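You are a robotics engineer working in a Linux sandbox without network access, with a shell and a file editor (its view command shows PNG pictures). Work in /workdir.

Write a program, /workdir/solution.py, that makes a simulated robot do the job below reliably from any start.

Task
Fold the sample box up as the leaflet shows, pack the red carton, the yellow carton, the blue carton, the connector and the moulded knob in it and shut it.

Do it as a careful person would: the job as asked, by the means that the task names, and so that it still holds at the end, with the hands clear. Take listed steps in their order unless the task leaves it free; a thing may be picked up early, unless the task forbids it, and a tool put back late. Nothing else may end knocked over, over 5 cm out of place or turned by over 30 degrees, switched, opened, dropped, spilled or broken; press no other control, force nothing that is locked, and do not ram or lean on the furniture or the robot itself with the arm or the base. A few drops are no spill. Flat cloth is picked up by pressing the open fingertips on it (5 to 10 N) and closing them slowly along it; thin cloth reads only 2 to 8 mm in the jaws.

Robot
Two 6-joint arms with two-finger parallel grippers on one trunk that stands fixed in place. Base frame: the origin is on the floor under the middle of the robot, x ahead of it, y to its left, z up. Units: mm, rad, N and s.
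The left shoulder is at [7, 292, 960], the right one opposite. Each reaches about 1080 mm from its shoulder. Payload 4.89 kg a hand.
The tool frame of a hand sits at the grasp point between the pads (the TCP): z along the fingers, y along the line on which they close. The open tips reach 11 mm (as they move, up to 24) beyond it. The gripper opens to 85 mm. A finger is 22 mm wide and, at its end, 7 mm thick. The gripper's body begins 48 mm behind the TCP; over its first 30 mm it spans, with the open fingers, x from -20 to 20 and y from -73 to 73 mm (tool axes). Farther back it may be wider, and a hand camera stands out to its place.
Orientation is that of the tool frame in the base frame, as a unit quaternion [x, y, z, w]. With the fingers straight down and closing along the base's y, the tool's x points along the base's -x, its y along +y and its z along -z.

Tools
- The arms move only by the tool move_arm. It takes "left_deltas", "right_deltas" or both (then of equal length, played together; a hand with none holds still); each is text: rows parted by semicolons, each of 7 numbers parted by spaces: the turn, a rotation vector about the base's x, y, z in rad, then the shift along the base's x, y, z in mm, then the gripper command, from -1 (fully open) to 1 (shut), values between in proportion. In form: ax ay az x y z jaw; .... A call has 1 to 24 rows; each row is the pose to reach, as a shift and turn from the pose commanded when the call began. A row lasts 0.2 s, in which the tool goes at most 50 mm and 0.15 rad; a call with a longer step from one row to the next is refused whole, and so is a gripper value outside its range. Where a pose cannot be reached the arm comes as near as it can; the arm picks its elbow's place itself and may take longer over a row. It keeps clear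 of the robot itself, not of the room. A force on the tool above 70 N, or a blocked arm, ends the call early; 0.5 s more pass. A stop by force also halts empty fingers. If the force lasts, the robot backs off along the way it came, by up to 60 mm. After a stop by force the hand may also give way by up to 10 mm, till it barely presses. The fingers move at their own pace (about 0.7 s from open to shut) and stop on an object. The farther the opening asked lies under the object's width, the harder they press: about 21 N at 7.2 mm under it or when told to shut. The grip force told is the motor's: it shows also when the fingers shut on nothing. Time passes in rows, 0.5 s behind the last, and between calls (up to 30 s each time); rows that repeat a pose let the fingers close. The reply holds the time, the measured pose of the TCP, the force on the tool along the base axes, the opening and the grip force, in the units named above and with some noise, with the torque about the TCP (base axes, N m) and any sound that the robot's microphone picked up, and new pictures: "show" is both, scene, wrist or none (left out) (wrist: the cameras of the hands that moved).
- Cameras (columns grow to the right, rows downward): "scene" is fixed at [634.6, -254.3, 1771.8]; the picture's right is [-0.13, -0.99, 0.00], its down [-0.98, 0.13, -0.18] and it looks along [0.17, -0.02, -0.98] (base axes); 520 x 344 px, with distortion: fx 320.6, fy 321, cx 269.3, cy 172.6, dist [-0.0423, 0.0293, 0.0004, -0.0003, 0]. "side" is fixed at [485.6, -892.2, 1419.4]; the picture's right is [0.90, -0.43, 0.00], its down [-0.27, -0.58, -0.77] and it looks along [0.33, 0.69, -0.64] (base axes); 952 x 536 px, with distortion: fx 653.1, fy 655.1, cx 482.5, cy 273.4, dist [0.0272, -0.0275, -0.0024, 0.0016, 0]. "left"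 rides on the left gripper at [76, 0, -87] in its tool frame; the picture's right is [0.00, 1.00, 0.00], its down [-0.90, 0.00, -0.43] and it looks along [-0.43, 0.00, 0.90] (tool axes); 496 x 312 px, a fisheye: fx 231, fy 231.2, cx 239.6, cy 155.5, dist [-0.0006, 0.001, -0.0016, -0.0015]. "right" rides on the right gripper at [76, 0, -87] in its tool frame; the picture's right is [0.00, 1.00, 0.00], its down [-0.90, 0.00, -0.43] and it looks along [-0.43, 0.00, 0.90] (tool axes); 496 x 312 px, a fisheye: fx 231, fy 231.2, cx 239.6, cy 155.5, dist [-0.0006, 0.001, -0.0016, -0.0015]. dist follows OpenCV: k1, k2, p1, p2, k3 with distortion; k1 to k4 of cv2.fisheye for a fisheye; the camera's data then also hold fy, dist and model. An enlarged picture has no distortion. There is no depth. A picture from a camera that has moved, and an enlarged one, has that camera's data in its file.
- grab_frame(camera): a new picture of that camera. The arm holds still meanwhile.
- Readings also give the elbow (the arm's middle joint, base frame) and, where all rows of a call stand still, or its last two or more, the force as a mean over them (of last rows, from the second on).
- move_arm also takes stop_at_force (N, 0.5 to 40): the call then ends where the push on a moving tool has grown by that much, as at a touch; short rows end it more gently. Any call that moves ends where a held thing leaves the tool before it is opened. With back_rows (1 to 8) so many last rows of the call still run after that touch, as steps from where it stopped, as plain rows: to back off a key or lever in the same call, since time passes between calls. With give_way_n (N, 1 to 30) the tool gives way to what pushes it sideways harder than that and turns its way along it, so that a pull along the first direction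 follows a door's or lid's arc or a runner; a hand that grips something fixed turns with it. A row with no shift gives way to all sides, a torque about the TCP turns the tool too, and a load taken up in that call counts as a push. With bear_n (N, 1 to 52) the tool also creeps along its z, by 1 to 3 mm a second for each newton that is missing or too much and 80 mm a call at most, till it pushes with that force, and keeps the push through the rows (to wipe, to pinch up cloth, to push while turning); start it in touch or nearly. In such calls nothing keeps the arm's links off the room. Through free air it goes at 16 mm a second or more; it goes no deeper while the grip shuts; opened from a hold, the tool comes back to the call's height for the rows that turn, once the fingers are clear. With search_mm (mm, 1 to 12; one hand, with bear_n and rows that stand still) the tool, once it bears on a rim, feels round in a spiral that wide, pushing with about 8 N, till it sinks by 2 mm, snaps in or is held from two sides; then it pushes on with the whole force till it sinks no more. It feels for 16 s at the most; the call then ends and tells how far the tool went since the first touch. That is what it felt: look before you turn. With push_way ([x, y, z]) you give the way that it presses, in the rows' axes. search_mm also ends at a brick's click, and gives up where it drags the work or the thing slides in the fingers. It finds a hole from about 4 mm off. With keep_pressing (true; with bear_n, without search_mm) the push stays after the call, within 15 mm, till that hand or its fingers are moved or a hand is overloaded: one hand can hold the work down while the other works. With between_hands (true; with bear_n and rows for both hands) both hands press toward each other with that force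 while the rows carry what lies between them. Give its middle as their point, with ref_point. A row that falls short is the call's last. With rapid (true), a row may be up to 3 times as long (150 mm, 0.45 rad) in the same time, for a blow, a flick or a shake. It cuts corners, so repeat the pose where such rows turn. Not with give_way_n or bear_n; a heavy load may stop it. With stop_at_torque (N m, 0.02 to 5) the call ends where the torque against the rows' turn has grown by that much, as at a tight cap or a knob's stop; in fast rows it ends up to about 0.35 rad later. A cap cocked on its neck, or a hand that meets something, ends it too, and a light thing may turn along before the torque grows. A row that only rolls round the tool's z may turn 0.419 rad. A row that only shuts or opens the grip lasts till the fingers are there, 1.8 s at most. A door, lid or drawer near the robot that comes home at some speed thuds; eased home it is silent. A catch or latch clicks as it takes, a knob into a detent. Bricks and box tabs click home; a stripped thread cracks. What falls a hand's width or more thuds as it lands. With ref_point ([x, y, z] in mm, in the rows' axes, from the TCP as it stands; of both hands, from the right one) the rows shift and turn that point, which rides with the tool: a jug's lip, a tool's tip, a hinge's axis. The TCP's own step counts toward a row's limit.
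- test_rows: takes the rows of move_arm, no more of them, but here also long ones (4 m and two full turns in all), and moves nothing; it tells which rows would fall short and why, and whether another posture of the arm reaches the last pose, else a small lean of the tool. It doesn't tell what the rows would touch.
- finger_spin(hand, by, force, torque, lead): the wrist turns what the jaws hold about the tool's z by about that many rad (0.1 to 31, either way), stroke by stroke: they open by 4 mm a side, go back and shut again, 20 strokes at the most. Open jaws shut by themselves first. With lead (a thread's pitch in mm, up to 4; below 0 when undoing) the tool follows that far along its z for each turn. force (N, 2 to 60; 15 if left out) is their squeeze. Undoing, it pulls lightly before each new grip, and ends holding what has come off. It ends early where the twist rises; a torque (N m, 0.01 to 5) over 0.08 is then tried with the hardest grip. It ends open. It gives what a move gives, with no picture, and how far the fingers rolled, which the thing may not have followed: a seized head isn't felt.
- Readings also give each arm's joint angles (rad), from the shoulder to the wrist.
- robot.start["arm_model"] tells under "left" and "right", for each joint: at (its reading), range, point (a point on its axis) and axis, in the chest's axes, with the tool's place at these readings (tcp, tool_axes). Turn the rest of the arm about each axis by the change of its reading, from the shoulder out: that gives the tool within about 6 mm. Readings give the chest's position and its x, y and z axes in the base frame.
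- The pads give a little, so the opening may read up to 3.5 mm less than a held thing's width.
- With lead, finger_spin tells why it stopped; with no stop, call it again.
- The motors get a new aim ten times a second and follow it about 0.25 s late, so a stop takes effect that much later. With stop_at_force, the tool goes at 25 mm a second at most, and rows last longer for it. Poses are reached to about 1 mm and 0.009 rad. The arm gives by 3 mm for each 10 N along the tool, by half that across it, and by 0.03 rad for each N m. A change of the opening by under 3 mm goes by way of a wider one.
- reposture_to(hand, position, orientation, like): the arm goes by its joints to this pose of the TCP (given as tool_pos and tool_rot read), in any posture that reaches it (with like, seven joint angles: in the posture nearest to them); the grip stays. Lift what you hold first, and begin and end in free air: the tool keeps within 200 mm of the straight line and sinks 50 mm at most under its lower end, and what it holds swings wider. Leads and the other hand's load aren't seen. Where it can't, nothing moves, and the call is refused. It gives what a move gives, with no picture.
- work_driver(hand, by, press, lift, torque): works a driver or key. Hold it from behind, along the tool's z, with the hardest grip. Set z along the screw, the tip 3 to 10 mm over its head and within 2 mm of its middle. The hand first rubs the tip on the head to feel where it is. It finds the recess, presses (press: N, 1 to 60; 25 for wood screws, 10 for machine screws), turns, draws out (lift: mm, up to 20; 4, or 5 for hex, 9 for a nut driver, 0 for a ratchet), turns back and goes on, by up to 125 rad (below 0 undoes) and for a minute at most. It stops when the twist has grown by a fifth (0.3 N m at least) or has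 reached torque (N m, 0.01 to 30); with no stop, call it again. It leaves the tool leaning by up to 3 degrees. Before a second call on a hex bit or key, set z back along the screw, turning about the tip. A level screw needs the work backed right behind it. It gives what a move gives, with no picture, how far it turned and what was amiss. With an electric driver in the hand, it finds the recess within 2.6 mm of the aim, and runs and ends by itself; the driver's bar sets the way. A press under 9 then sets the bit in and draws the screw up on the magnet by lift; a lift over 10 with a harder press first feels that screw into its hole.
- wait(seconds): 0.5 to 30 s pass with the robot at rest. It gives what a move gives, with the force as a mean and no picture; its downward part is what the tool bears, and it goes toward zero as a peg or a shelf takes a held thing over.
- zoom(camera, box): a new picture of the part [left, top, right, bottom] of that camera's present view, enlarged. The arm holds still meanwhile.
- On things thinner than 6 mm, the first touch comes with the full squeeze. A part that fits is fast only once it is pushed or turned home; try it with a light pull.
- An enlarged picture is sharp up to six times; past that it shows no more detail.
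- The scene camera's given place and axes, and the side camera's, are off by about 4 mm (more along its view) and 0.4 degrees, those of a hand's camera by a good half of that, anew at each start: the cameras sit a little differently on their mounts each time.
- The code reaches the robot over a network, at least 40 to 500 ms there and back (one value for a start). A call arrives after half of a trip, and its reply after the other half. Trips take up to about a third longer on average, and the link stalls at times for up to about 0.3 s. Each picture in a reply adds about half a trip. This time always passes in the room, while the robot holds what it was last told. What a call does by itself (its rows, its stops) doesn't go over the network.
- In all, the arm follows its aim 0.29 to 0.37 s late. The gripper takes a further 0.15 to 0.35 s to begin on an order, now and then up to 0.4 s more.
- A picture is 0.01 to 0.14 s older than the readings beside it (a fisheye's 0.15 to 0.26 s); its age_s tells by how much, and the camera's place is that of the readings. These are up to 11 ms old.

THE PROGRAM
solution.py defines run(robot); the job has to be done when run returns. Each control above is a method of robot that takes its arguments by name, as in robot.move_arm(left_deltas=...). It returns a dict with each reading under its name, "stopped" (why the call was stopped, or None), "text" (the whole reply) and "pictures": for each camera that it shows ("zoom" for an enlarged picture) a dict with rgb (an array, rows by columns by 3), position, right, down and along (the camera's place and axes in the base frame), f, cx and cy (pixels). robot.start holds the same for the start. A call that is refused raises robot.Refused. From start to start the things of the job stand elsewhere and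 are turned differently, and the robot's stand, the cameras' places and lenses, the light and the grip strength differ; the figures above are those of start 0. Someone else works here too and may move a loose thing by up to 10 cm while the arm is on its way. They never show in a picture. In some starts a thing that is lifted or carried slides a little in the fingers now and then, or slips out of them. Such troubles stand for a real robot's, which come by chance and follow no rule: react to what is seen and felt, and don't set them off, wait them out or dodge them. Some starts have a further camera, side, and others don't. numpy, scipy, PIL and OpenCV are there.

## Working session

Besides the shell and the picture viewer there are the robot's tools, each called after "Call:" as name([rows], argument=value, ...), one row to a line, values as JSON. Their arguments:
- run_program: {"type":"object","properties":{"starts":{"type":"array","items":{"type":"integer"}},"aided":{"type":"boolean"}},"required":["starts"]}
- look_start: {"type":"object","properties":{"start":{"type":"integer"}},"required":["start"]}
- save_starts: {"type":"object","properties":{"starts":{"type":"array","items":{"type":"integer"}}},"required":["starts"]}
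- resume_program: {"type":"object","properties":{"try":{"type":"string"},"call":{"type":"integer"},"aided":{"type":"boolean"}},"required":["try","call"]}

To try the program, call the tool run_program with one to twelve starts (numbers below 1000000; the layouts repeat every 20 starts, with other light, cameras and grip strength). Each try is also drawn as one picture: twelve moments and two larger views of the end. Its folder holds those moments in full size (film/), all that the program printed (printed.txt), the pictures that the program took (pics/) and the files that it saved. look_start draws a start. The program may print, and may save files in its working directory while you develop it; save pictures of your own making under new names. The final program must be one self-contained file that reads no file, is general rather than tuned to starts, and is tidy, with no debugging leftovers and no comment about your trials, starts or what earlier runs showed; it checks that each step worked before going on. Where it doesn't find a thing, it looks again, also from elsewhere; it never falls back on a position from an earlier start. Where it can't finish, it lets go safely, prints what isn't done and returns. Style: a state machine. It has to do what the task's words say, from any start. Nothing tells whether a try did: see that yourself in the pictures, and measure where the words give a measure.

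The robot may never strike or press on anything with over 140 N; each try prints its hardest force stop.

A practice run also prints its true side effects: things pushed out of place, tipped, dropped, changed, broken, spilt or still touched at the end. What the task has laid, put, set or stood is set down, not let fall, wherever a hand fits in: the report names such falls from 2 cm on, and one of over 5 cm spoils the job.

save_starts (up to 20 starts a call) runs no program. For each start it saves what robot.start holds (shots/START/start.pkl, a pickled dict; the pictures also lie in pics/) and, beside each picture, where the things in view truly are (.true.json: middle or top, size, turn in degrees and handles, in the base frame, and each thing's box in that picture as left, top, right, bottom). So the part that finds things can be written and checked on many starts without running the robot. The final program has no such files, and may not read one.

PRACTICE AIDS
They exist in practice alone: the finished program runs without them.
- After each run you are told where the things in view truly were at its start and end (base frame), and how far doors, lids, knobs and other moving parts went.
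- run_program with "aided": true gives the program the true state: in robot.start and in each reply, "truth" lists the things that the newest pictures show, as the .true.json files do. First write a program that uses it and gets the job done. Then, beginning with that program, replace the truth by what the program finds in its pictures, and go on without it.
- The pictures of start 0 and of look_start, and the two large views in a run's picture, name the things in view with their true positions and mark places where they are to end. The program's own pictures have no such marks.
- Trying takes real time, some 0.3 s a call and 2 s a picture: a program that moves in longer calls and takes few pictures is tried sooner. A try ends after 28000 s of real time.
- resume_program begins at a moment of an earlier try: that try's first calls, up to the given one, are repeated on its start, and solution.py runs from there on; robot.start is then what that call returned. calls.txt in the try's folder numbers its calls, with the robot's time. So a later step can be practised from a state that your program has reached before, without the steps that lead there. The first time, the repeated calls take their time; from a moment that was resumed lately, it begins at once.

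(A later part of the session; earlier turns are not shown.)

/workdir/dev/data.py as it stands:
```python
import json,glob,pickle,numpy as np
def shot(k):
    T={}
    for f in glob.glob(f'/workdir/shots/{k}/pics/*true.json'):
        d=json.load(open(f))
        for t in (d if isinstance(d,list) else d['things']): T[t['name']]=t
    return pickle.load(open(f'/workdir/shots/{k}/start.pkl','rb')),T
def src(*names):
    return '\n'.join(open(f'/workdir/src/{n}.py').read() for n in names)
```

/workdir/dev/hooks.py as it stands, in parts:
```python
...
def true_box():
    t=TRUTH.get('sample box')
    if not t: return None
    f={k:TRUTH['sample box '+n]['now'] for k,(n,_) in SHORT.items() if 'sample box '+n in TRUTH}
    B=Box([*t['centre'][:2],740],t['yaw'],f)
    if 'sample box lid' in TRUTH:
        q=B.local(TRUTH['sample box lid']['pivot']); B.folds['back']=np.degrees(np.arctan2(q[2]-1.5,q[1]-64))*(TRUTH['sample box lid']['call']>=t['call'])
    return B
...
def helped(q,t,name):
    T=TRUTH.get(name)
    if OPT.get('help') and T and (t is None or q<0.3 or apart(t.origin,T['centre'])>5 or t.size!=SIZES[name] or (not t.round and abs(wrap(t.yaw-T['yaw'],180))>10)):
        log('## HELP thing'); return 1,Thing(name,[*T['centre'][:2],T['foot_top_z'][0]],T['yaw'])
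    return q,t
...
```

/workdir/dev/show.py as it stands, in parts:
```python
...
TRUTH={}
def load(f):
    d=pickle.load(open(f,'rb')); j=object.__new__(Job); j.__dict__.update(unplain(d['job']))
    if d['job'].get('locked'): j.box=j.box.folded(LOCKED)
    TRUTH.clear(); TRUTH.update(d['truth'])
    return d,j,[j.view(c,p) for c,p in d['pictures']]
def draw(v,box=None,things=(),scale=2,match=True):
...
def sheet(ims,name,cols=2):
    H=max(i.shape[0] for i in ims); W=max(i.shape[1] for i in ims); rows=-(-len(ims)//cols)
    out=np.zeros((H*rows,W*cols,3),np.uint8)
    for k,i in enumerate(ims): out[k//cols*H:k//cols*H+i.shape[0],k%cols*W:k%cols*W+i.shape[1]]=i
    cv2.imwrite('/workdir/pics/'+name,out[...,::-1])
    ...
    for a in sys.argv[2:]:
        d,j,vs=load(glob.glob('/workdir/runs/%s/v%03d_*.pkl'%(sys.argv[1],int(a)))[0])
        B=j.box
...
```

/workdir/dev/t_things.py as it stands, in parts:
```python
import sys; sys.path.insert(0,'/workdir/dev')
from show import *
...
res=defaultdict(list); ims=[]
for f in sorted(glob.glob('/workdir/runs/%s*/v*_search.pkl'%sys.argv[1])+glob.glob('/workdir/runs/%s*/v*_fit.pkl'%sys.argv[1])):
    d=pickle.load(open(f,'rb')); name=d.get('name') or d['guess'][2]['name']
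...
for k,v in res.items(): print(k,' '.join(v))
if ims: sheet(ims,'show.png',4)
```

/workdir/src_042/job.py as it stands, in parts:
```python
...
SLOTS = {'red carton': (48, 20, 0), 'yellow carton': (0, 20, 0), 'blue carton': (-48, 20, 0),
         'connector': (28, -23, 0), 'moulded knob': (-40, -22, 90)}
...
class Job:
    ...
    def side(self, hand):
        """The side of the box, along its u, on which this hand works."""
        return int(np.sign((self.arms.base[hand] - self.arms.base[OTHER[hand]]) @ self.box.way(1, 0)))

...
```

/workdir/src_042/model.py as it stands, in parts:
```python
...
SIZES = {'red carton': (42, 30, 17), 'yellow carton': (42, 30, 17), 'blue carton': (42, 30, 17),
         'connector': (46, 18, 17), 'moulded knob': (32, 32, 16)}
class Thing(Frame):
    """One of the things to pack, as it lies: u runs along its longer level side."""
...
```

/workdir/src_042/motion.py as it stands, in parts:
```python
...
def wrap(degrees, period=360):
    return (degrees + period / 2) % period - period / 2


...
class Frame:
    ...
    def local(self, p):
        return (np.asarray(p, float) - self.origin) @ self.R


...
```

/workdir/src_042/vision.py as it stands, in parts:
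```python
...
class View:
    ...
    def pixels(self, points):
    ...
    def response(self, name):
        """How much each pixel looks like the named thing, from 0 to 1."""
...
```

View /workdir/pics/l2.png

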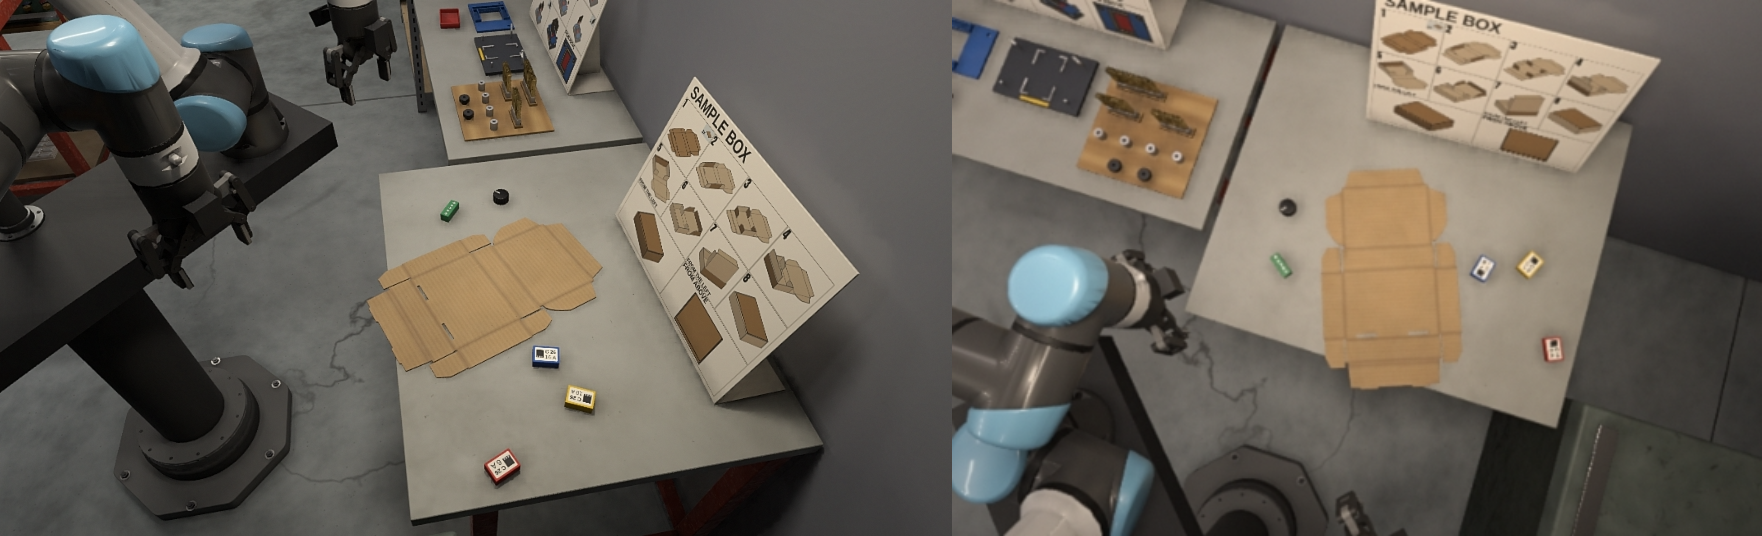

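```bash
cd /workdir && for d in runs/042_start{17,8,13,103,11}; do echo $d; awk '/## ---- call .* front_wall/{n++} n>=1 && /## ---- call .* turn_round/{exit} n>=1{print}' $d/log.txt | grep -v '^##' | sed 's/  */ /g; s/Ls.*fw/fw/; s/q6 [-0-9]*//g' | cut -c1-210 | awk '/iw[0-9]/' | head -22; done
```

```text
runs/042_start17
74 move t 237.7 r p[ 610.7 -218.1 818.1] F[-0.5 -0.3 -1.2] w0.0  | fw81 wt7 iw6
75 move t 241.4 r p[ 655.9 -217.4 787.3] F[-1.7 -0.3 4.9] w0.0  | fw91 wt60 iw28
76 move t 243.0 r p[ 633.7 -217.7 785.6] F[-0.6 -0.1 2.2] w44.0  | fw89 wt71 iw22
77 move t 245.4 r p[ 636. -217.6 772.9] F[-0.6 1.2 1.8] w34.3  stopped in row 6 (right hand): the held thing left the tool; the commanded pose is now the measured one | fw88 wt87 iw28
78 move t 246.9 r p[ 635. -217.8 770.8] F[-1.2 0.3 2.9] w33.4  stopped in row 2 (right hand): the held thing left the tool; the commanded pose is now the measured one | fw87 wt89 iw31
79 move t 248.1 r p[ 633.8 -217.5 768.5] F[ 0.6 -1.4 5.4] w33.4  | fw87 wt91 iw35
80 move t 249.7 r p[ 629.9 -217. 758.7] F[3.7 0.4 5.1] w21.6  | fw88 wt92 iw61
81 move t 251.1 r p[ 626.7 -217. 757.2] F[11.6 0.6 8.9] w17.6  | fw88 wt86 iw76
82 move t 252.9 r p[ 626. -216.9 757.4] F[8.2 0.9 9.5] w17.0  | fw88 wt86 iw77
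83 move t 254.7 r p[ 626.1 -216.7 756.5] F[ 2.7 -0.6 29.6] w17.5  | fw88 wt85 iw78
84 move t 257.2 l p[ 696.6 -101.1 741.5] F[0.8 3.4 7.9] w26.7  | fw88 wt85 iw79
85 move t 258.8 l p[ 695.1 -101.6 829.1] F[-1.1 -0.3 0. ] w25.0  | fw88 wt85 iw79
86 move t 261.6 l p[ 624.4 -139.6 795.3] F[-0.6 0.3 -0.1] w0.0  | fw88 wt85 iw79
87 move t 264.5 r p[ 625.3 -216.6 754.9] F[ 0.3 -0.9 0.2] w10.6  | fw90 wt71 iw106
88 move t 266.7 l p[ 625.5 -139.6 785.9] F[-10.7 5.7 43.5] w0.0  | fw91 wt70 iw108
89 move t 268.9 l p[ 625.5 -139.6 785.8] F[-10.1 6. 46.4] w0.0  | fw91 wt70 iw108
90 move t 271.0 r p[ 625.7 -216.6 755. ] F[ 2.7 0.7 -2.2] w10.6  | fw91 wt70 iw108
91 move t 273.0 r p[ 625.5 -216.6 755. ] F[ 2.7 -0.4 -2.3] w10.6  | fw91 wt70 iw108
92 move t 275.2 l p[ 625.5 -139.6 785.8] F[-10.2 5.8 52.3] w0.0  | fw91 wt70 iw108
93 move t 277.4 l p[ 625.5 -139.6 785.8] F[-10.9 5.8 52.2] w0.0  | fw91 wt70 iw108
94 move t 279.6 r p[ 625.6 -216.7 755. ] F[ 3.5 -0.3 -2.5] w10.6  | fw91 wt70 iw108
95 move t 282.0 r p[ 623.5 -217.3 743.4] F[0. 0.7 1.2] w40.6  | fw91 wt69 iw108
runs/042_start8
74 move t 220.3 r p[ 606.3 -203.6 817.1] F[-1.6 0.3 -1.3] w0.0  | fw79 wt8 iw7
75 move t 224.0 r p[ 652. -203.5 787. ] F[ 1.3 -2.4 4.5] w0.0  | fw91 wt71 iw16
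76 move t 225.4 r p[ 630. -202.4 785.6] F[-0.9 -1.1 1.4] w44.1  | fw90 wt80 iw11
77 move t 227.4 r p[ 631.9 -202.5 770.4] F[ 0.6 -0.6 5.6] w33.3  | fw89 wt85 iw39
78 move t 229.0 r p[ 629.2 -202.9 763.5] F[ 1.2 -0.5 2.1] w22.3  stopped in row 3 (right hand): the held thing left the tool; the commanded pose is now the measured one | fw88 wt84 iw65
79 move t 230.2 r p[ 627.6 -203.7 758.5] F[2.9 0.1 3.6] w22.1  | fw88 wt85 iw72
80 move t 231.5 r p[ 624.8 -203.6 757.4] F[8. 1.9 5.7] w13.7  | fw89 wt74 iw97
81 move t 233.5 r p[ 622.5 -203.7 757.2] F[3.3 0.5 8.4] w9.0  | fw90 wt70 iw110
82 move t 235.1 r p[ 622.5 -203.7 757.1] F[-4.5 1.2 31.1] w9.0  | fw90 wt70 iw110
83 move t 237.8 l p[694.6 -88.5 742.4] F[0.1 1. 4.9] w24.8  | fw90 wt72 iw108
84 move t 240.2 l p[694.9 -89.2 833.8] F[-0.1 -0.7 1.2] w24.8  | fw90 wt74 iw106
85 move t 242.8 l p[ 622.1 -125.2 796.3] F[-0.2 -1.1 0.2] w0.0  | fw90 wt75 iw105
86 move t 245.5 r p[ 622.6 -203.6 756.7] F[ 0.5 -0.8 0.2] w9.0  | fw90 wt75 iw105
87 move t 247.6 l p[ 623.5 -125.2 784.6] F[-9.9 4.5 41.4] w0.0  heard: click, click | fw91 wt83 iw98
88 move t 249.7 l p[ 623.8 -125.4 784.5] F[-8.9 3.9 44.5] w0.0  | fw91 wt85 iw95
89 move t 252.0 r p[ 620.5 -203.7 743.4] F[-1.4 0.4 2.1] w40.0  | fw91 wt90 iw89
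90 move t 253.5 r p[ 620.6 -204. 849.5] F[ 0.3 -0.9 0.5] w40.0  | fw91 wt90 iw89
91 move t 255.7 l p[ 621.2 -123.8 814.7] F[ 0.4 0.3 -0.6] w0.0  | fw89 wt90 iw89
92 move t 260.4 l p[740.2 -68.6 901. ] F[ 0.4 -0.4 -0.3] w0.0  r p[ 737.7 -281.8 900.6] F[-0.8 -0.1 0.4] w0.0  | fw89 wt90 iw89
runs/042_start13
80 move t 222.1 r p[ 606.8 -221.7 818.2] F[-1.4 -1.4 0.5] w0.1  | fw80 wt7 iw6
81 move t 225.6 r p[ 650.6 -220.9 788.1] F[-4.1 -1.2 9. ] w0.1  | fw92 wt29 iw62
82 move t 226.8 r p[ 630. -220.9 785.5] F[ 0. -2.8 3.7] w44.2  | fw91 wt34 iw62
83 move t 229.3 r p[ 632.6 -221. 773. ] F[0.9 0.5 9.4] w34.0  | fw90 wt27 iw94
84 move t 231.4 r p[ 627.5 -221. 767.4] F[-1.9 -0.7 22.5] w23.1  | fw89 wt32 iw109
85 move t 232.5 r p[ 625.4 -220.7 763.6] F[ 8.5 0.1 17.1] w19.4  | fw89 wt37 iw115
86 move t 234.7 r p[ 621.2 -220.9 758.2] F[0.8 2.1 9. ] w9.2  | fw91 wt56 iw122
87 move t 236.2 r p[ 621.3 -220.9 757.9] F[-5.4 -0.4 33.6] w9.2  | fw91 wt59 iw120
88 move t 238.5 l p[ 693.4 -105.6 742. ] F[0.2 0.5 4.5] w25.5  | fw91 wt60 iw119
89 move t 239.8 l p[ 692.3 -104.8 832.8] F[ 0.6 -0.1 -0.9] w24.8  | fw91 wt60 iw119
90 move t 242.3 l p[ 622.3 -144.1 796.2] F[0.5 0.5 0. ] w0.3  | fw91 wt61 iw119
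91 move t 244.8 r p[ 621.8 -220.7 758.1] F[ 0.3 -0.4 0.7] w9.6  | fw91 wt57 iw121
92 move t 246.7 l p[ 623.6 -144.4 786.9] F[-6.8 5.7 43.7] w0.3  | fw90 wt64 iw116
93 move t 248.6 l p[ 624.5 -144.7 785. ] F[-6.1 6.3 45.4] w0.3  heard: click, click | fw90 wt80 iw101
94 move t 250.8 r p[ 620.1 -221.1 743.7] F[-0.2 0.1 0.1] w40.5  | fw91 wt89 iw92
95 move t 252.1 r p[ 620. -222. 850.1] F[ 0.5 0.7 -0.3] w40.5  | fw91 wt89 iw91
96 move t 253.1 l p[ 623.1 -144.7 814.6] F[0.1 0.5 0.3] w0.3  | fw89 wt88 iw91
97 move t 257.7 l p[737.3 -84.9 899.8] F[-1.1 -1.4 0.7] w0.3  r p[ 735.6 -300.8 898.3] F[-0.6 0.1 0.1] w0.0  | fw89 wt88 iw91
runs/042_start103
80 move t 236.1 r p[ 608.3 -203. 818.6] F[-1.4 0.2 -0.9] w0.0  | fw81 wt7 iw6
81 move t 239.8 r p[ 652.4 -202.4 787.4] F[-3.8 -1. 9. ] w0.0  | fw92 wt37 iw55
82 move t 241.2 r p[ 631. -202.9 785.5] F[0.4 1.2 2.3] w44.0  | fw90 wt40 iw57
83 move t 244.2 r p[ 634.1 -202.9 770.9] F[ 0.9 -0.5 7.1] w33.5  | fw90 wt33 iw92
84 move t 246.3 r p[ 629.9 -202.7 766.1] F[-3.4 -1. 16.4] w22.5  | fw91 wt36 iw107
85 move t 247.5 r p[ 626.5 -202.9 761.3] F[ 4.4 -1.5 12. ] w16.9  | fw89 wt44 iw116
86 move t 249.2 r p[ 623.2 -202.7 758.6] F[-0.5 -0.9 9.8] w9.4  | fw91 wt57 iw122
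87 move t 250.8 r p[ 623.3 -202.7 758.4] F[-7.4 -2.6 31.6] w9.4  | fw91 wt59 iw120
88 move t 253.3 l p[695.4 -88.4 742.2] F[1.1 0.5 3.8] w25.4  | fw91 wt60 iw119
89 move t 255.6 l p[693.8 -87. 833. ] F[ 0.1 -0.7 -0.5] w24.7  | fw91 wt61 iw119
90 move t 258.3 l p[ 625. -127.1 796.1] F[0. 0.5 0.3] w0.0  | fw91 wt61 iw119
91 move t 261.1 r p[ 624.9 -202.8 758.1] F[-1.6 0.1 -0.5] w9.4  | fw91 wt58 iw121
92 move t 263.2 l p[ 627.9 -127.2 784.7] F[-3.7 2.4 37.7] w0.0  heard: click, click | fw91 wt83 iw98
93 move t 265.3 l p[ 628.1 -127.3 784.4] F[-5.2 3.4 46.8] w0.0  | fw91 wt86 iw95
94 move t 267.6 r p[ 621.9 -202.7 743.2] F[-0.1 -0.2 0.5] w39.4  | fw91 wt89 iw92
95 move t 269.0 r p[ 621.7 -203.3 849. ] F[ 0.6 -0.2 0.3] w39.9  | fw91 wt89 iw91
96 move t 271.2 l p[ 626.8 -127.8 814. ] F[-0.1 0.3 -0.7] w0.0  | fw89 wt88 iw91
97 move t 276.0 l p[736.8 -64.3 901. ] F[-0.2 0. 0. ] w0.0  r p[ 742.2 -281.2 901.4] F[ 0.6 0.2 -1. ] w0.0  | fw89 wt88 iw91
runs/042_start11
73 move t 214.7 r p[ 608.2 -207. 819.1] F[-0.9 -0.4 0. ] w0.1  | fw80 wt7 iw6
74 move t 218.2 r p[ 652. -203.8 789. ] F[-5.1 -1.5 11.7] w0.1  | fw92 wt20 iw70
75 move t 219.6 r p[ 629.6 -204.4 786.9] F[0.6 2.9 3. ] w44.1  | fw91 wt29 iw66
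76 move t 222.8 r p[ 634.6 -204.3 774.6] F[ 4.4 -2.8 11.5] w34.4  | fw88 wt25 iw97
77 move t 225.1 r p[ 631.6 -204.2 772.5] F[ 0.5 -0.1 2.5] w37.4  stopped in row 3 (right hand): the held thing left the tool; the commanded pose is now the measured one | fw87 wt26 iw98
78 move t 227.5 r p[ 630.9 -204.8 762.2] F[ 3.4 -0.2 10.4] w22.1  | fw89 wt37 iw112
79 move t 228.7 r p[ 625.6 -204.4 756.7] F[8.6 0.8 4.3] w13.4  | fw90 wt45 iw123
80 move t 230.7 r p[ 623.3 -204.3 754.5] F[4.9 0.1 1.3] w9.2  | fw91 wt57 iw122
81 move t 232.2 r p[ 623.4 -204.3 754.3] F[-5.3 -2.5 26.6] w9.2  | fw91 wt59 iw120
82 move t 234.6 l p[696.8 -90. 741.8] F[-0.7 0.4 5.1] w25.5  | fw91 wt60 iw120
83 move t 236.0 l p[695.6 -90.8 831.6] F[0.2 0. 0.1] w24.9  | fw91 wt60 iw119
84 move t 238.5 l p[ 622.3 -125.4 793.9] F[0.1 0.3 0. ] w0.1  | fw91 wt60 iw119
85 move t 240.9 r p[ 624. -204.2 753.7] F[0.5 0.1 0.1] w10.1  | fw91 wt55 iw122
86 move t 242.9 l p[ 624.6 -125.4 784.6] F[-6.6 3.8 41.7] w0.1  heard: click, click | fw91 wt83 iw97
87 move t 244.9 l p[ 624.9 -125.6 784.4] F[-6.7 4.5 45. ] w0.1  | fw91 wt86 iw95
88 move t 247.1 r p[ 623.4 -205.3 743.8] F[0. 0.5 0.2] w40.0  | fw91 wt89 iw92
89 move t 248.5 r p[ 623.7 -205.3 848. ] F[ 0. 0. -0.2] w40.0  | fw91 wt89 iw91
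90 move t 249.7 l p[ 623. -125.3 815.4] F[0.5 0.5 0.8] w0.1  | fw89 wt88 iw91
91 move t 254.3 l p[739. -67.4 900.2] F[ 0.4 -0.7 -0.1] w0.1  r p[ 741.3 -283.7 899.9] F[0.3 0.3 0.6] w0.3  | fw89 wt88 iw91
```

```bash
cd /workdir && for d in runs/042_start* runs/041_start{0,101,104,106,107,110,14,15}; do echo $d $(grep ' look ' $d/log.txt | tail -1 | sed 's/Ls[0-9]* Rs[0-9]* //g; s/[LR][FB][0-9]* //g; s/  */ /g' | cut -c1-220); done; for d in runs/042_start{103,12,8}; do echo $d; tail -16 $d/log.txt | sed 's/  */ /g; s/Ls.*iw[0-9]*//; s/q6 [-0-9]*//g' | cut -c1-200 | grep -v '##'; done
```

```text
runs/042_start102 ## 38 look v23 q0.60 err [-0.6 -0.1] 0.0 z739.7 | seen | true cpu0.2
runs/042_start103 ## 259 look v117 q0.63 err [-0.1 0. ] -0.5 z739.7 | seen fw89 wt89 iw89 bw84 lid92 tk86 Lw93 Rw89 | true fw89 wt80 iw99 bw86 lid89 tk89 Lw89 Rw90 cpu0.6
runs/042_start105 ## 245 look v111 q0.57 err [-0.3 0.1] -0.4 z739.6 | seen fw89 wt89 iw89 bw84 lid94 tk86 Lw93 Rw89 | true fw89 wt86 iw93 bw86 lid93 tk86 Lw91 Rw90 cpu0.6
runs/042_start11 ## 247 look v113 q0.67 err [ 0.2 -0.2] 0.4 z739.7 | seen fw89 wt89 iw89 bw84 lid94 tk86 Lw94 Rw88 | true fw89 wt79 iw99 bw86 lid92 tk87 Lw93 Rw90 cpu0.6
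runs/042_start12 ## 243 look v111 q0.58 err [ 1. -0.6] 0.4 z739.7 | seen fw89 wt89 iw89 bw84 lid94 tk86 Lw93 Rw92 | true fw89 wt80 iw99 bw87 lid91 tk88 Lw91 Rw88 cpu0.6
runs/042_start13 ## 251 look v113 q0.59 err [0.6 0.4] 0.0 z739.7 | seen fw89 wt89 iw89 bw85 lid93 tk86 Lw91 Rw97 | true fw89 wt80 iw99 bw86 lid94 tk86 Lw89 Rw88 cpu0.6
runs/042_start16 ## 245 look v111 q0.50 err [ 0.1 -0.1] 0.4 z739.8 | seen fw89 wt89 iw89 bw84 lid93 tk86 Lw93 Rw92 | true fw89 wt85 iw94 bw87 lid94 tk86 Lw91 Rw87 cpu0.6
runs/042_start17 ## 273 look v113 q0.63 err [-0.1 -0.7] 0.1 z739.6 | seen fw89 wt89 iw89 bw84 lid94 tk86 Lw93 Rw88 | true fw89 wt82 iw97 bw87 lid95 tk85 Lw90 Rw89 cpu0.7
runs/042_start18 ## 246 look v111 q0.57 err [-0.4 -0.6] 0.4 z739.5 | seen fw89 wt89 iw89 bw85 lid93 tk86 Lw93 Rw89 | true fw89 wt80 iw99 bw87 lid94 tk85 Lw92 Rw89 cpu0.6
runs/042_start19 ## 246 look v111 q0.51 err [ 1.1 -0.8] 0.4 z739.7 | seen fw89 wt89 iw89 bw84 lid93 tk86 Lw93 Rw89 | true fw89 wt80 iw99 bw87 lid93 tk86 Lw91 Rw90 cpu0.6
runs/042_start8 ## 247 look v111 q0.59 err [-1.1 -1.8] 0.7 z739.8 | seen fw89 wt89 iw89 bw85 lid94 tk86 Lw93 Rw89 | true fw89 wt82 iw97 bw87 lid93 tk87 Lw87 Rw90 cpu0.6
runs/042_start9 ## 260 look v115 q0.59 err [-1.1 -0.9] 0.2 z739.7 | seen fw89 wt89 iw89 bw84 lid95 tk86 Lw92 Rw89 | true fw89 wt81 iw98 bw87 lid93 tk87 Lw88 Rw89 cpu0.6
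runs/041_start0 ## 224 look v78 q0.41 err [0.6 0.6] 0.2 z739.8 | seen fw87 wt91 iw89 bw87 lid91 tk86 Lw91 Rw99 | true fw89 wt81 iw98 bw87 lid95 tk85 Lw91 Rw87 cpu1.0
runs/041_start101 ## 216 look v76 q0.39 err [0.4 1.3] -0.2 z739.6 | seen fw87 wt91 iw89 bw88 lid91 tk86 Lw92 Rw89 | true fw89 wt77 iw102 bw87 lid94 tk85 Lw91 Rw90 cpu0.9
runs/041_start104 ## 216 look v76 q0.62 err [ 1.1 -0.1] -0.4 z739.7 | seen fw88 wt92 iw89 bw85 lid94 tk86 Lw93 Rw90 | true fw89 wt80 iw99 bw87 lid94 tk86 Lw92 Rw88 cpu0.4
runs/041_start106 ## 261 look v82 q0.31 err [-0.6 1.1] 0.3 z739.6 | seen fw87 wt91 iw89 bw87 lid90 tk86 Lw92 Rw89 | true fw89 wt82 iw97 bw87 lid93 tk86 Lw89 Rw90 cpu1.1
runs/041_start107 ## 231 look v82 q0.43 err [-0.7 1.6] -0.1 z739.7 | seen fw86 wt91 iw89 bw90 lid92 tk86 Lw91 Rw97 | true fw89 wt80 iw99 bw86 lid93 tk86 Lw90 Rw88 cpu1.1
runs/041_start110 ## 229 look v79 q0.57 err [-0.3 3.4] 0.0 z739.7 | seen fw84 wt91 iw89 bw89 lid94 tk86 Lw93 Rw88 | true fw89 wt81 iw98 bw87 lid93 tk86 Lw89 Rw89 cpu0.4
runs/041_start14 ## 224 look v78 q0.48 err [0.5 1.8] 0.2 z739.7 | seen fw86 wt91 iw89 bw89 lid92 tk86 Lw91 Rw91 | true fw89 wt78 iw100 bw87 lid94 tk86 Lw88 Rw87 cpu0.5
runs/041_start15 ## 256 look v87 q0.60 err [ 0. -0.3] 0.1 z739.9 | seen fw88 wt91 iw89 bw85 lid94 tk86 Lw93 Rw91 | true fw89 wt79 iw99 bw87 lid93 tk86 Lw87 Rw91 cpu0.5
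runs/042_start103
247 move t 705.0 r p[ 788.8 -173.1 814.1] F[ 2.2 -0.4 1. ] w55.1  |  bw90 lid66 tk72 Lw89 Rw90
248 move t 706.5 r p[ 787.3 -172.9 813.1] F[ 3.3 -0.7 1.5] w43.4  |  bw89 lid68 tk92 Lw89 Rw90
249 move t 708.4 r p[ 787.1 -172.4 812.8] F[ 4.2 -0.4 2.8] w35.9  |  bw89 lid68 tk104 Lw89 Rw90
250 move t 709.6 r p[ 785.4 -172.5 813.1] F[4.5 0.1 1.8] w29.6  |  bw89 lid68 tk118 Lw89 Rw90
251 move t 712.0 r p[ 787.8 -172.3 801.8] F[1.6 1. 0.9] w31.8  |  bw90 lid72 tk119 Lw89 Rw90
252 move t 714.1 r p[ 788.5 -173.3 794.7] F[0.3 0.5 3. ] w32.6  |  bw90 lid77 tk121 Lw89 Rw90
253 move t 715.6 r p[ 789.3 -173.8 791.7] F[5.4 0.4 2.2] w40.8  |  bw87 lid83 tk98 Lw89 Rw90
254 move t 717.2 r p[ 795.5 -173. 788.8] F[-0.5 -1.2 1.9] w51.1  |  bw89 lid91 tk89 Lw89 Rw90
255 wait t 721.0 l p[ 682.8 -150.4 771.2] F[-0.3 0.9 -0.2] w70.2  r p[ 795.5 -173. 788.5] F[-0.3 -0.9 2.1] w51.1  |  bw89 lid91 tk89 Lw89 Rw90
256 move t 723.2 r p[ 797.2 -335.4 913.9] F[-0.1 0.2 0.5] w51.1  |  bw86 lid89 tk89 Lw89 Rw90
257 move t 725.2 l p[647.5 30.7 869.3] F[0.7 0.1 0.3] w70.2  |  bw86 lid89 tk89 Lw89 Rw90
258 wait t 729.9 l p[648.2 31. 869.9] F[-0.5 0. 0.5] w70.2  r p[ 797.3 -335.3 913.7] F[-0.1 -1. 0.1] w51.1  |  bw86 lid89 tk89 Lw89 Rw90
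259 move t 733.8 l p[717.7 -61.8 900. ] F[ 0.1 -0.5 0.1] w0.3  r p[ 715.9 -282.5 900.2] F[0.4 0.2 0.5] w0.0  |  bw86 lid89 tk89 Lw89 Rw90
runs/042_start12
231 move t 714.3 r p[ 787.7 -172. 812.1] F[ 1.7 -0.3 1. ] w55.3  |  bw90 lid68 tk79 Lw91 Rw88
232 move t 715.9 r p[ 786.7 -172.8 812.3] F[3.8 0.2 2. ] w43.9  |  bw89 lid70 tk98 Lw91 Rw88
233 move t 717.8 r p[ 785.8 -172.6 812.2] F[ 4.7 -1.4 2.5] w37.0  |  bw86 lid71 tk112 Lw91 Rw88
234 move t 719.8 r p[ 784.4 -173. 811.8] F[ 5. -1.1 1.8] w30.2  |  bw84 lid71 tk124 Lw91 Rw88
235 move t 722.2 r p[ 786.3 -172.2 801.3] F[ 1.7 -0.1 2.2] w31.7  |  bw87 lid75 tk126 Lw91 Rw88
236 move t 724.3 r p[ 787.4 -172.7 795. ] F[1.8 1. 3. ] w34.0  |  bw87 lid80 tk125 Lw91 Rw88
237 move t 725.9 r p[ 788.8 -172.9 791.6] F[5. 0.9 4.1] w40.8  |  bw86 lid85 tk110 Lw91 Rw88
238 move t 728.4 r p[ 793.6 -172. 786. ] F[-1.1 -0.1 2.2] w51.7  |  bw90 lid92 tk88 Lw91 Rw88
239 wait t 732.4 l p[ 684.6 -154.6 768.5] F[ 0.5 -0.2 0.1] w70.8  r p[ 793.8 -172. 786. ] F[-1.2 -0.6 1.6] w51.7  |  bw90 lid92 tk88 Lw91 Rw88
240 move t 735.4 r p[ 797.4 -332.5 911.5] F[-0.7 0.1 0.3] w51.2  |  bw87 lid91 tk88 Lw91 Rw88
241 move t 737.6 l p[649.1 27.5 869.6] F[-0.6 -0.1 -0.2] w70.8  |  bw87 lid91 tk88 Lw91 Rw88
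242 wait t 742.5 l p[649.5 27.6 869.7] F[-0.1 -0.2 1. ] w70.8  r p[ 797.7 -332.3 911.5] F[-0.6 0.4 0.8] w51.2  |  bw87 lid91 tk88 Lw91 Rw88
243 move t 746.5 l p[720.8 -62.4 899.1] F[0. 0. 0.9] w0.1  r p[ 717.1 -280.7 900.1] F[ 0.1 -0.1 0.9] w0.0  |  bw87 lid91 tk88 Lw91 Rw88
runs/042_start8
235 move t 675.1 r p[ 789.6 -170.5 812.7] F[ 0.8 -0.8 1.1] w55.3  |  bw90 lid68 tk68 Lw87 Rw91
236 move t 676.6 r p[ 788.5 -171.1 811.8] F[ 3.1 -1.5 1.4] w43.6  |  bw89 lid70 tk88 Lw87 Rw91
237 move t 678.5 r p[ 787. -170.3 812. ] F[ 4.9 -1.3 0.5] w36.0  |  bw89 lid71 tk101 Lw87 Rw91
238 move t 679.7 r p[ 786.2 -170.7 812.6] F[ 4.9 -1.4 1.6] w29.6  |  bw87 lid71 tk112 Lw87 Rw91
239 move t 682.1 r p[ 788. -170.3 802. ] F[ 4.2 -0.8 1.6] w31.3  |  bw87 lid76 tk112 Lw87 Rw91
240 move t 684.2 r p[ 789.2 -170.4 793.7] F[ 2.1 -0.1 2.1] w34.3  |  bw89 lid81 tk109 Lw87 Rw91
241 move t 685.6 r p[ 789.4 -170.7 790. ] F[3.8 1. 4. ] w40.2  |  bw86 lid86 tk90 Lw87 Rw91
242 move t 687.3 r p[ 796. -170.1 786.8] F[-2.3 0.6 3.4] w51.9  |  bw90 lid92 tk88 Lw87 Rw91
243 wait t 690.9 l p[ 680.9 -149.4 770.4] F[ 0.6 -0.2 0.2] w69.9  r p[ 796.2 -170.1 786.5] F[-0.8 -0.4 3. ] w51.8  |  bw90 lid92 tk88 Lw87 Rw91
244 move t 693.0 r p[ 794.7 -331.3 912. ] F[-0.2 0.3 -0.2] w51.8  |  bw87 lid93 tk87 Lw87 Rw90
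245 move t 695.0 l p[651.2 30. 869.3] F[ 0.2 0.4 -0.3] w69.9  |  bw87 lid93 tk87 Lw87 Rw90
246 wait t 699.7 l p[651.5 30.2 869.2] F[-0.8 -0.6 0.5] w69.9  r p[ 794.9 -330.8 912.1] F[0.4 0.6 0.6] w51.8  |  bw87 lid93 tk87 Lw87 Rw90
247 move t 703.5 l p[718.2 -62.9 900.3] F[0.5 0.3 1.5] w0.0  r p[ 717.5 -279.4 898.9] F[0.8 0.6 0. ] w0.0  |  bw87 lid93 tk87 Lw87 Rw90
```

```bash
cd /workdir && cat > /tmp/t4.py <<'E'
import sys; sys.path.insert(0,'/workdir/dev')
from show import *
ims=[]
for run,n in (('042_start12',62),('042_start13',64),('042_start17',105),('042_start11',105)):
    f=glob.glob('/workdir/runs/%s/v%03d_*.pkl'%(run,n))[0]
    d,j,(v,)=load(f); name=d.get('name') or d['guess'][2]['name']; T=TRUTH[name]
    t=Thing(name,[*T['centre'][:2],T['foot_top_z'][0]],T['yaw']); print(f,name,T['centre'],j.box.local(t.origin))
    c=v.pixels(j.box.origin).astype(int); x0=max(0,c[0]-150); y0=max(0,c[1]-110)
    crop=lambda im,s:im[y0*s:(y0+200)*s,x0*s:(x0+300)*s]
    ims+=[crop(draw(v,None,[t],3),3),crop(cv2.resize(np.repeat((v.response(name)*255).astype(np.uint8)[...,None],3,2),None,fx=3,fy=3),3)]
sheet([cv2.resize(i,None,fx=0.55,fy=0.55,interpolation=cv2.INTER_AREA) for i in ims],'show.png',4)
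E
python3 /tmp/t4.py; python3 dev/t_things.py 042 yellow
```

```text
/workdir/runs/042_start12/v062_search.pkl yellow carton [920.0, -451.0, 748.0] [-266.2 -215.1    0.3]
/workdir/runs/042_start13/v064_search.pkl yellow carton [858.0, -424.0, 748.0] [-230.4 -157.     0.3]
/workdir/runs/042_start17/v105_search.pkl moulded knob [727.0, -228.0, 751.0] [-40.1 -22.5   3.4]
/workdir/runs/042_start11/v105_search.pkl moulded knob [727.0, -218.0, 751.0] [-43.2 -24.6   3.3]
wide scene 29 28 29 29 25 16 28 20 17!5(18:005) 34!5(19:005) 12!6(8:005) 34!12(9:005)
wide hand 22!5(102:006) 44 4!68(103:006) 54 5!186(105:006) 41 7!86(11:006) 42 13!8(12:006) 49 12!38(13:006) 35 21!4(16:006) 25 13!34(17:006) 45 2!350(18:006) 4!532(18:007) 0!999(19:006) 40 15!8(8:006) 33 4!66(9:006) 28
near 49 49 38 21!11(12:062) 34 53 42 44 40 52 48
fit 49 50 49 58 38 58 32 41 34 43 54 44 42 52 44 54 40 65 52 51 48 66
near in 44 44 47 43 50 49 49 51 44 42 44 51 42 42 43 43 37 44 47 42 39 45 42 44 49 54 51 50 46 44 45 42 43 43 42 41 39 42 41 40 58 54 57 59
fit in 44 44 47 43 50 49 50 51 44 42 44 51 42 42 43 44 37 44 47 42 39 45 42 44 50 54 51 50 46 44 45 42 42 43 42 42 39 42 41 40 58 54 57 59
```

View /workdir/pics/show.png

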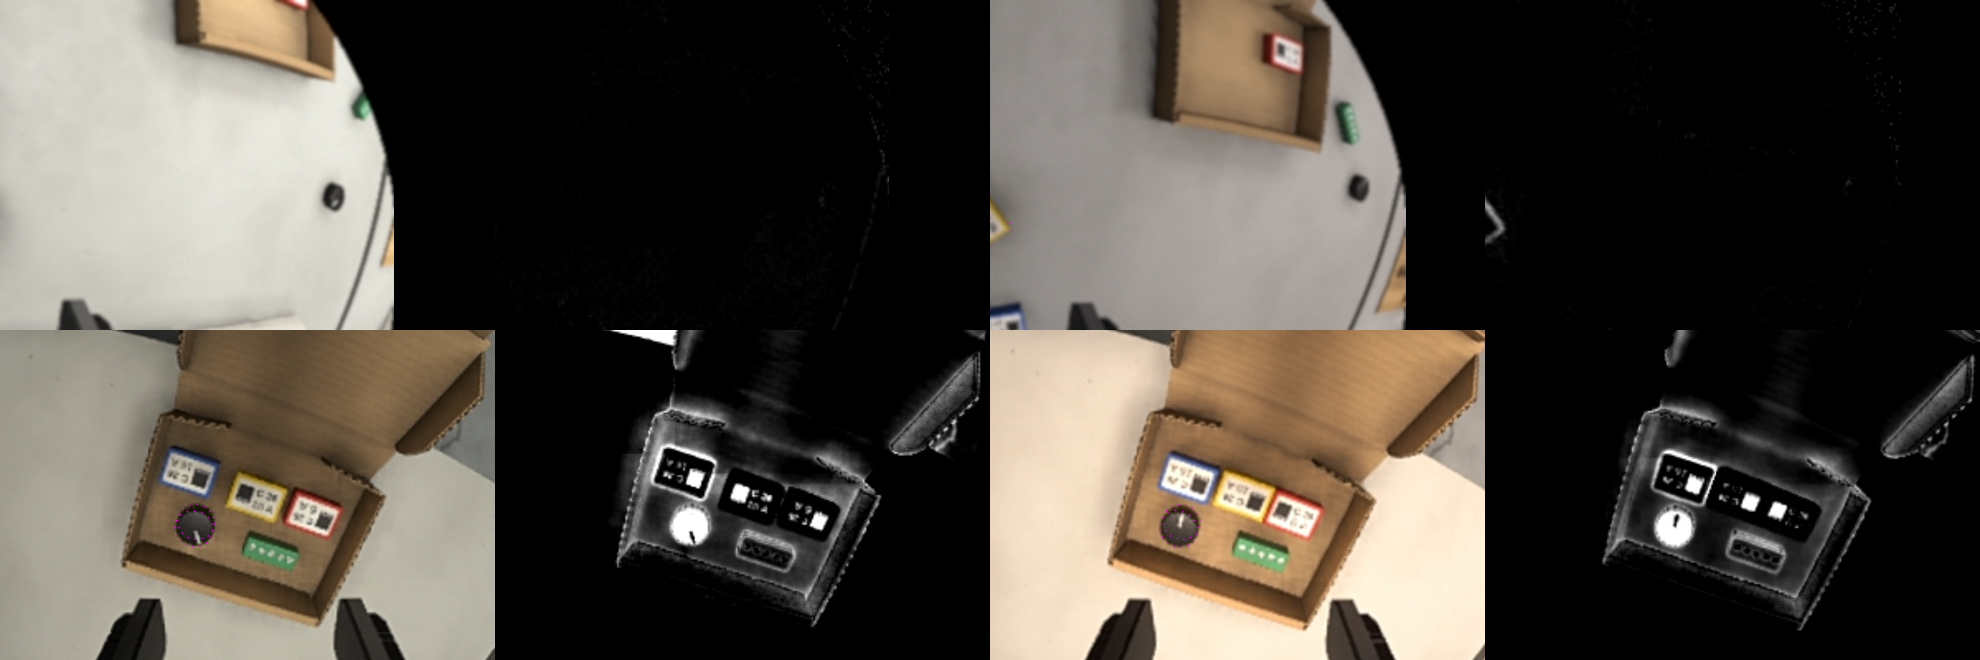

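```bash
cd /workdir && cat > /tmp/t4.py <<'E'
import sys; sys.path.insert(0,'/workdir/dev')
from show import *
ims=[]
for run,n in (('042_start12',62),('042_start13',64),('042_start8',5),('042_start9',5)):
    f=glob.glob('/workdir/runs/%s/v%03d_*.pkl'%(run,n))[0]
    d,j,(v,)=load(f); name=d.get('name') or d['guess'][2]['name']; T=TRUTH[name]
    t=Thing(name,[*T['centre'][:2],T['foot_top_z'][0]],T['yaw']); print(f,name,T['centre'],j.box.local(t.origin))
    h=40 if v.camera!='scene' else 20; k=240//h
    c=v.pixels(t.origin).astype(int); x0=max(0,c[0]-h); y0=max(0,c[1]-h)
    crop=lambda im:cv2.resize(im[y0:y0+2*h,x0:x0+2*h],(480,480),interpolation=cv2.INTER_NEAREST)
    ims+=[crop(v.picture['rgb']),crop(np.repeat((v.response(name)*255).astype(np.uint8)[...,None],3,2))]
sheet(ims,'show.png',4)
for r in sorted(glob.glob('/workdir/runs/042_*')):
    fs=sorted(glob.glob(r+'/v*_fit.pkl'))
    if len(fs)<15: continue
    d,j,_=load(fs[-1]); B=true_box(); s=j.side(j.far)
    print(r[-8:],*['%s %s %.0f'%(n[:3],(B.local([*TRUTH[n]['centre'][:2],0])[:2]*[s,1]-SLOTS[n][:2]),wrap(TRUTH[n]['yaw']-B.yaw,180)) for n in SIZES])
E
python3 /tmp/t4.py
```

```text
/workdir/runs/042_start12/v062_search.pkl yellow carton [920.0, -451.0, 748.0] [-266.2 -215.1    0.3]
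/workdir/runs/042_start13/v064_search.pkl yellow carton [858.0, -424.0, 748.0] [-230.4 -157.     0.3]
/workdir/runs/042_start8/v005_search.pkl yellow carton [650.0, -349.0, 748.0] [170.4 -81.6   0.2]
/workdir/runs/042_start9/v005_search.pkl yellow carton [793.0, -528.0, 748.0] [246.8 -34.8   0.3]Traceback (most recent call last):
  File "/tmp/t4.py", line 16, in <module>
    d,j,_=load(fs[-1]); B=true_box(); s=j.side(j.far)
                                        ~~~~~~^^^^^^^
  File "<string>", line 864, in side
AttributeError: 'Job' object has no attribute 'arms'
```

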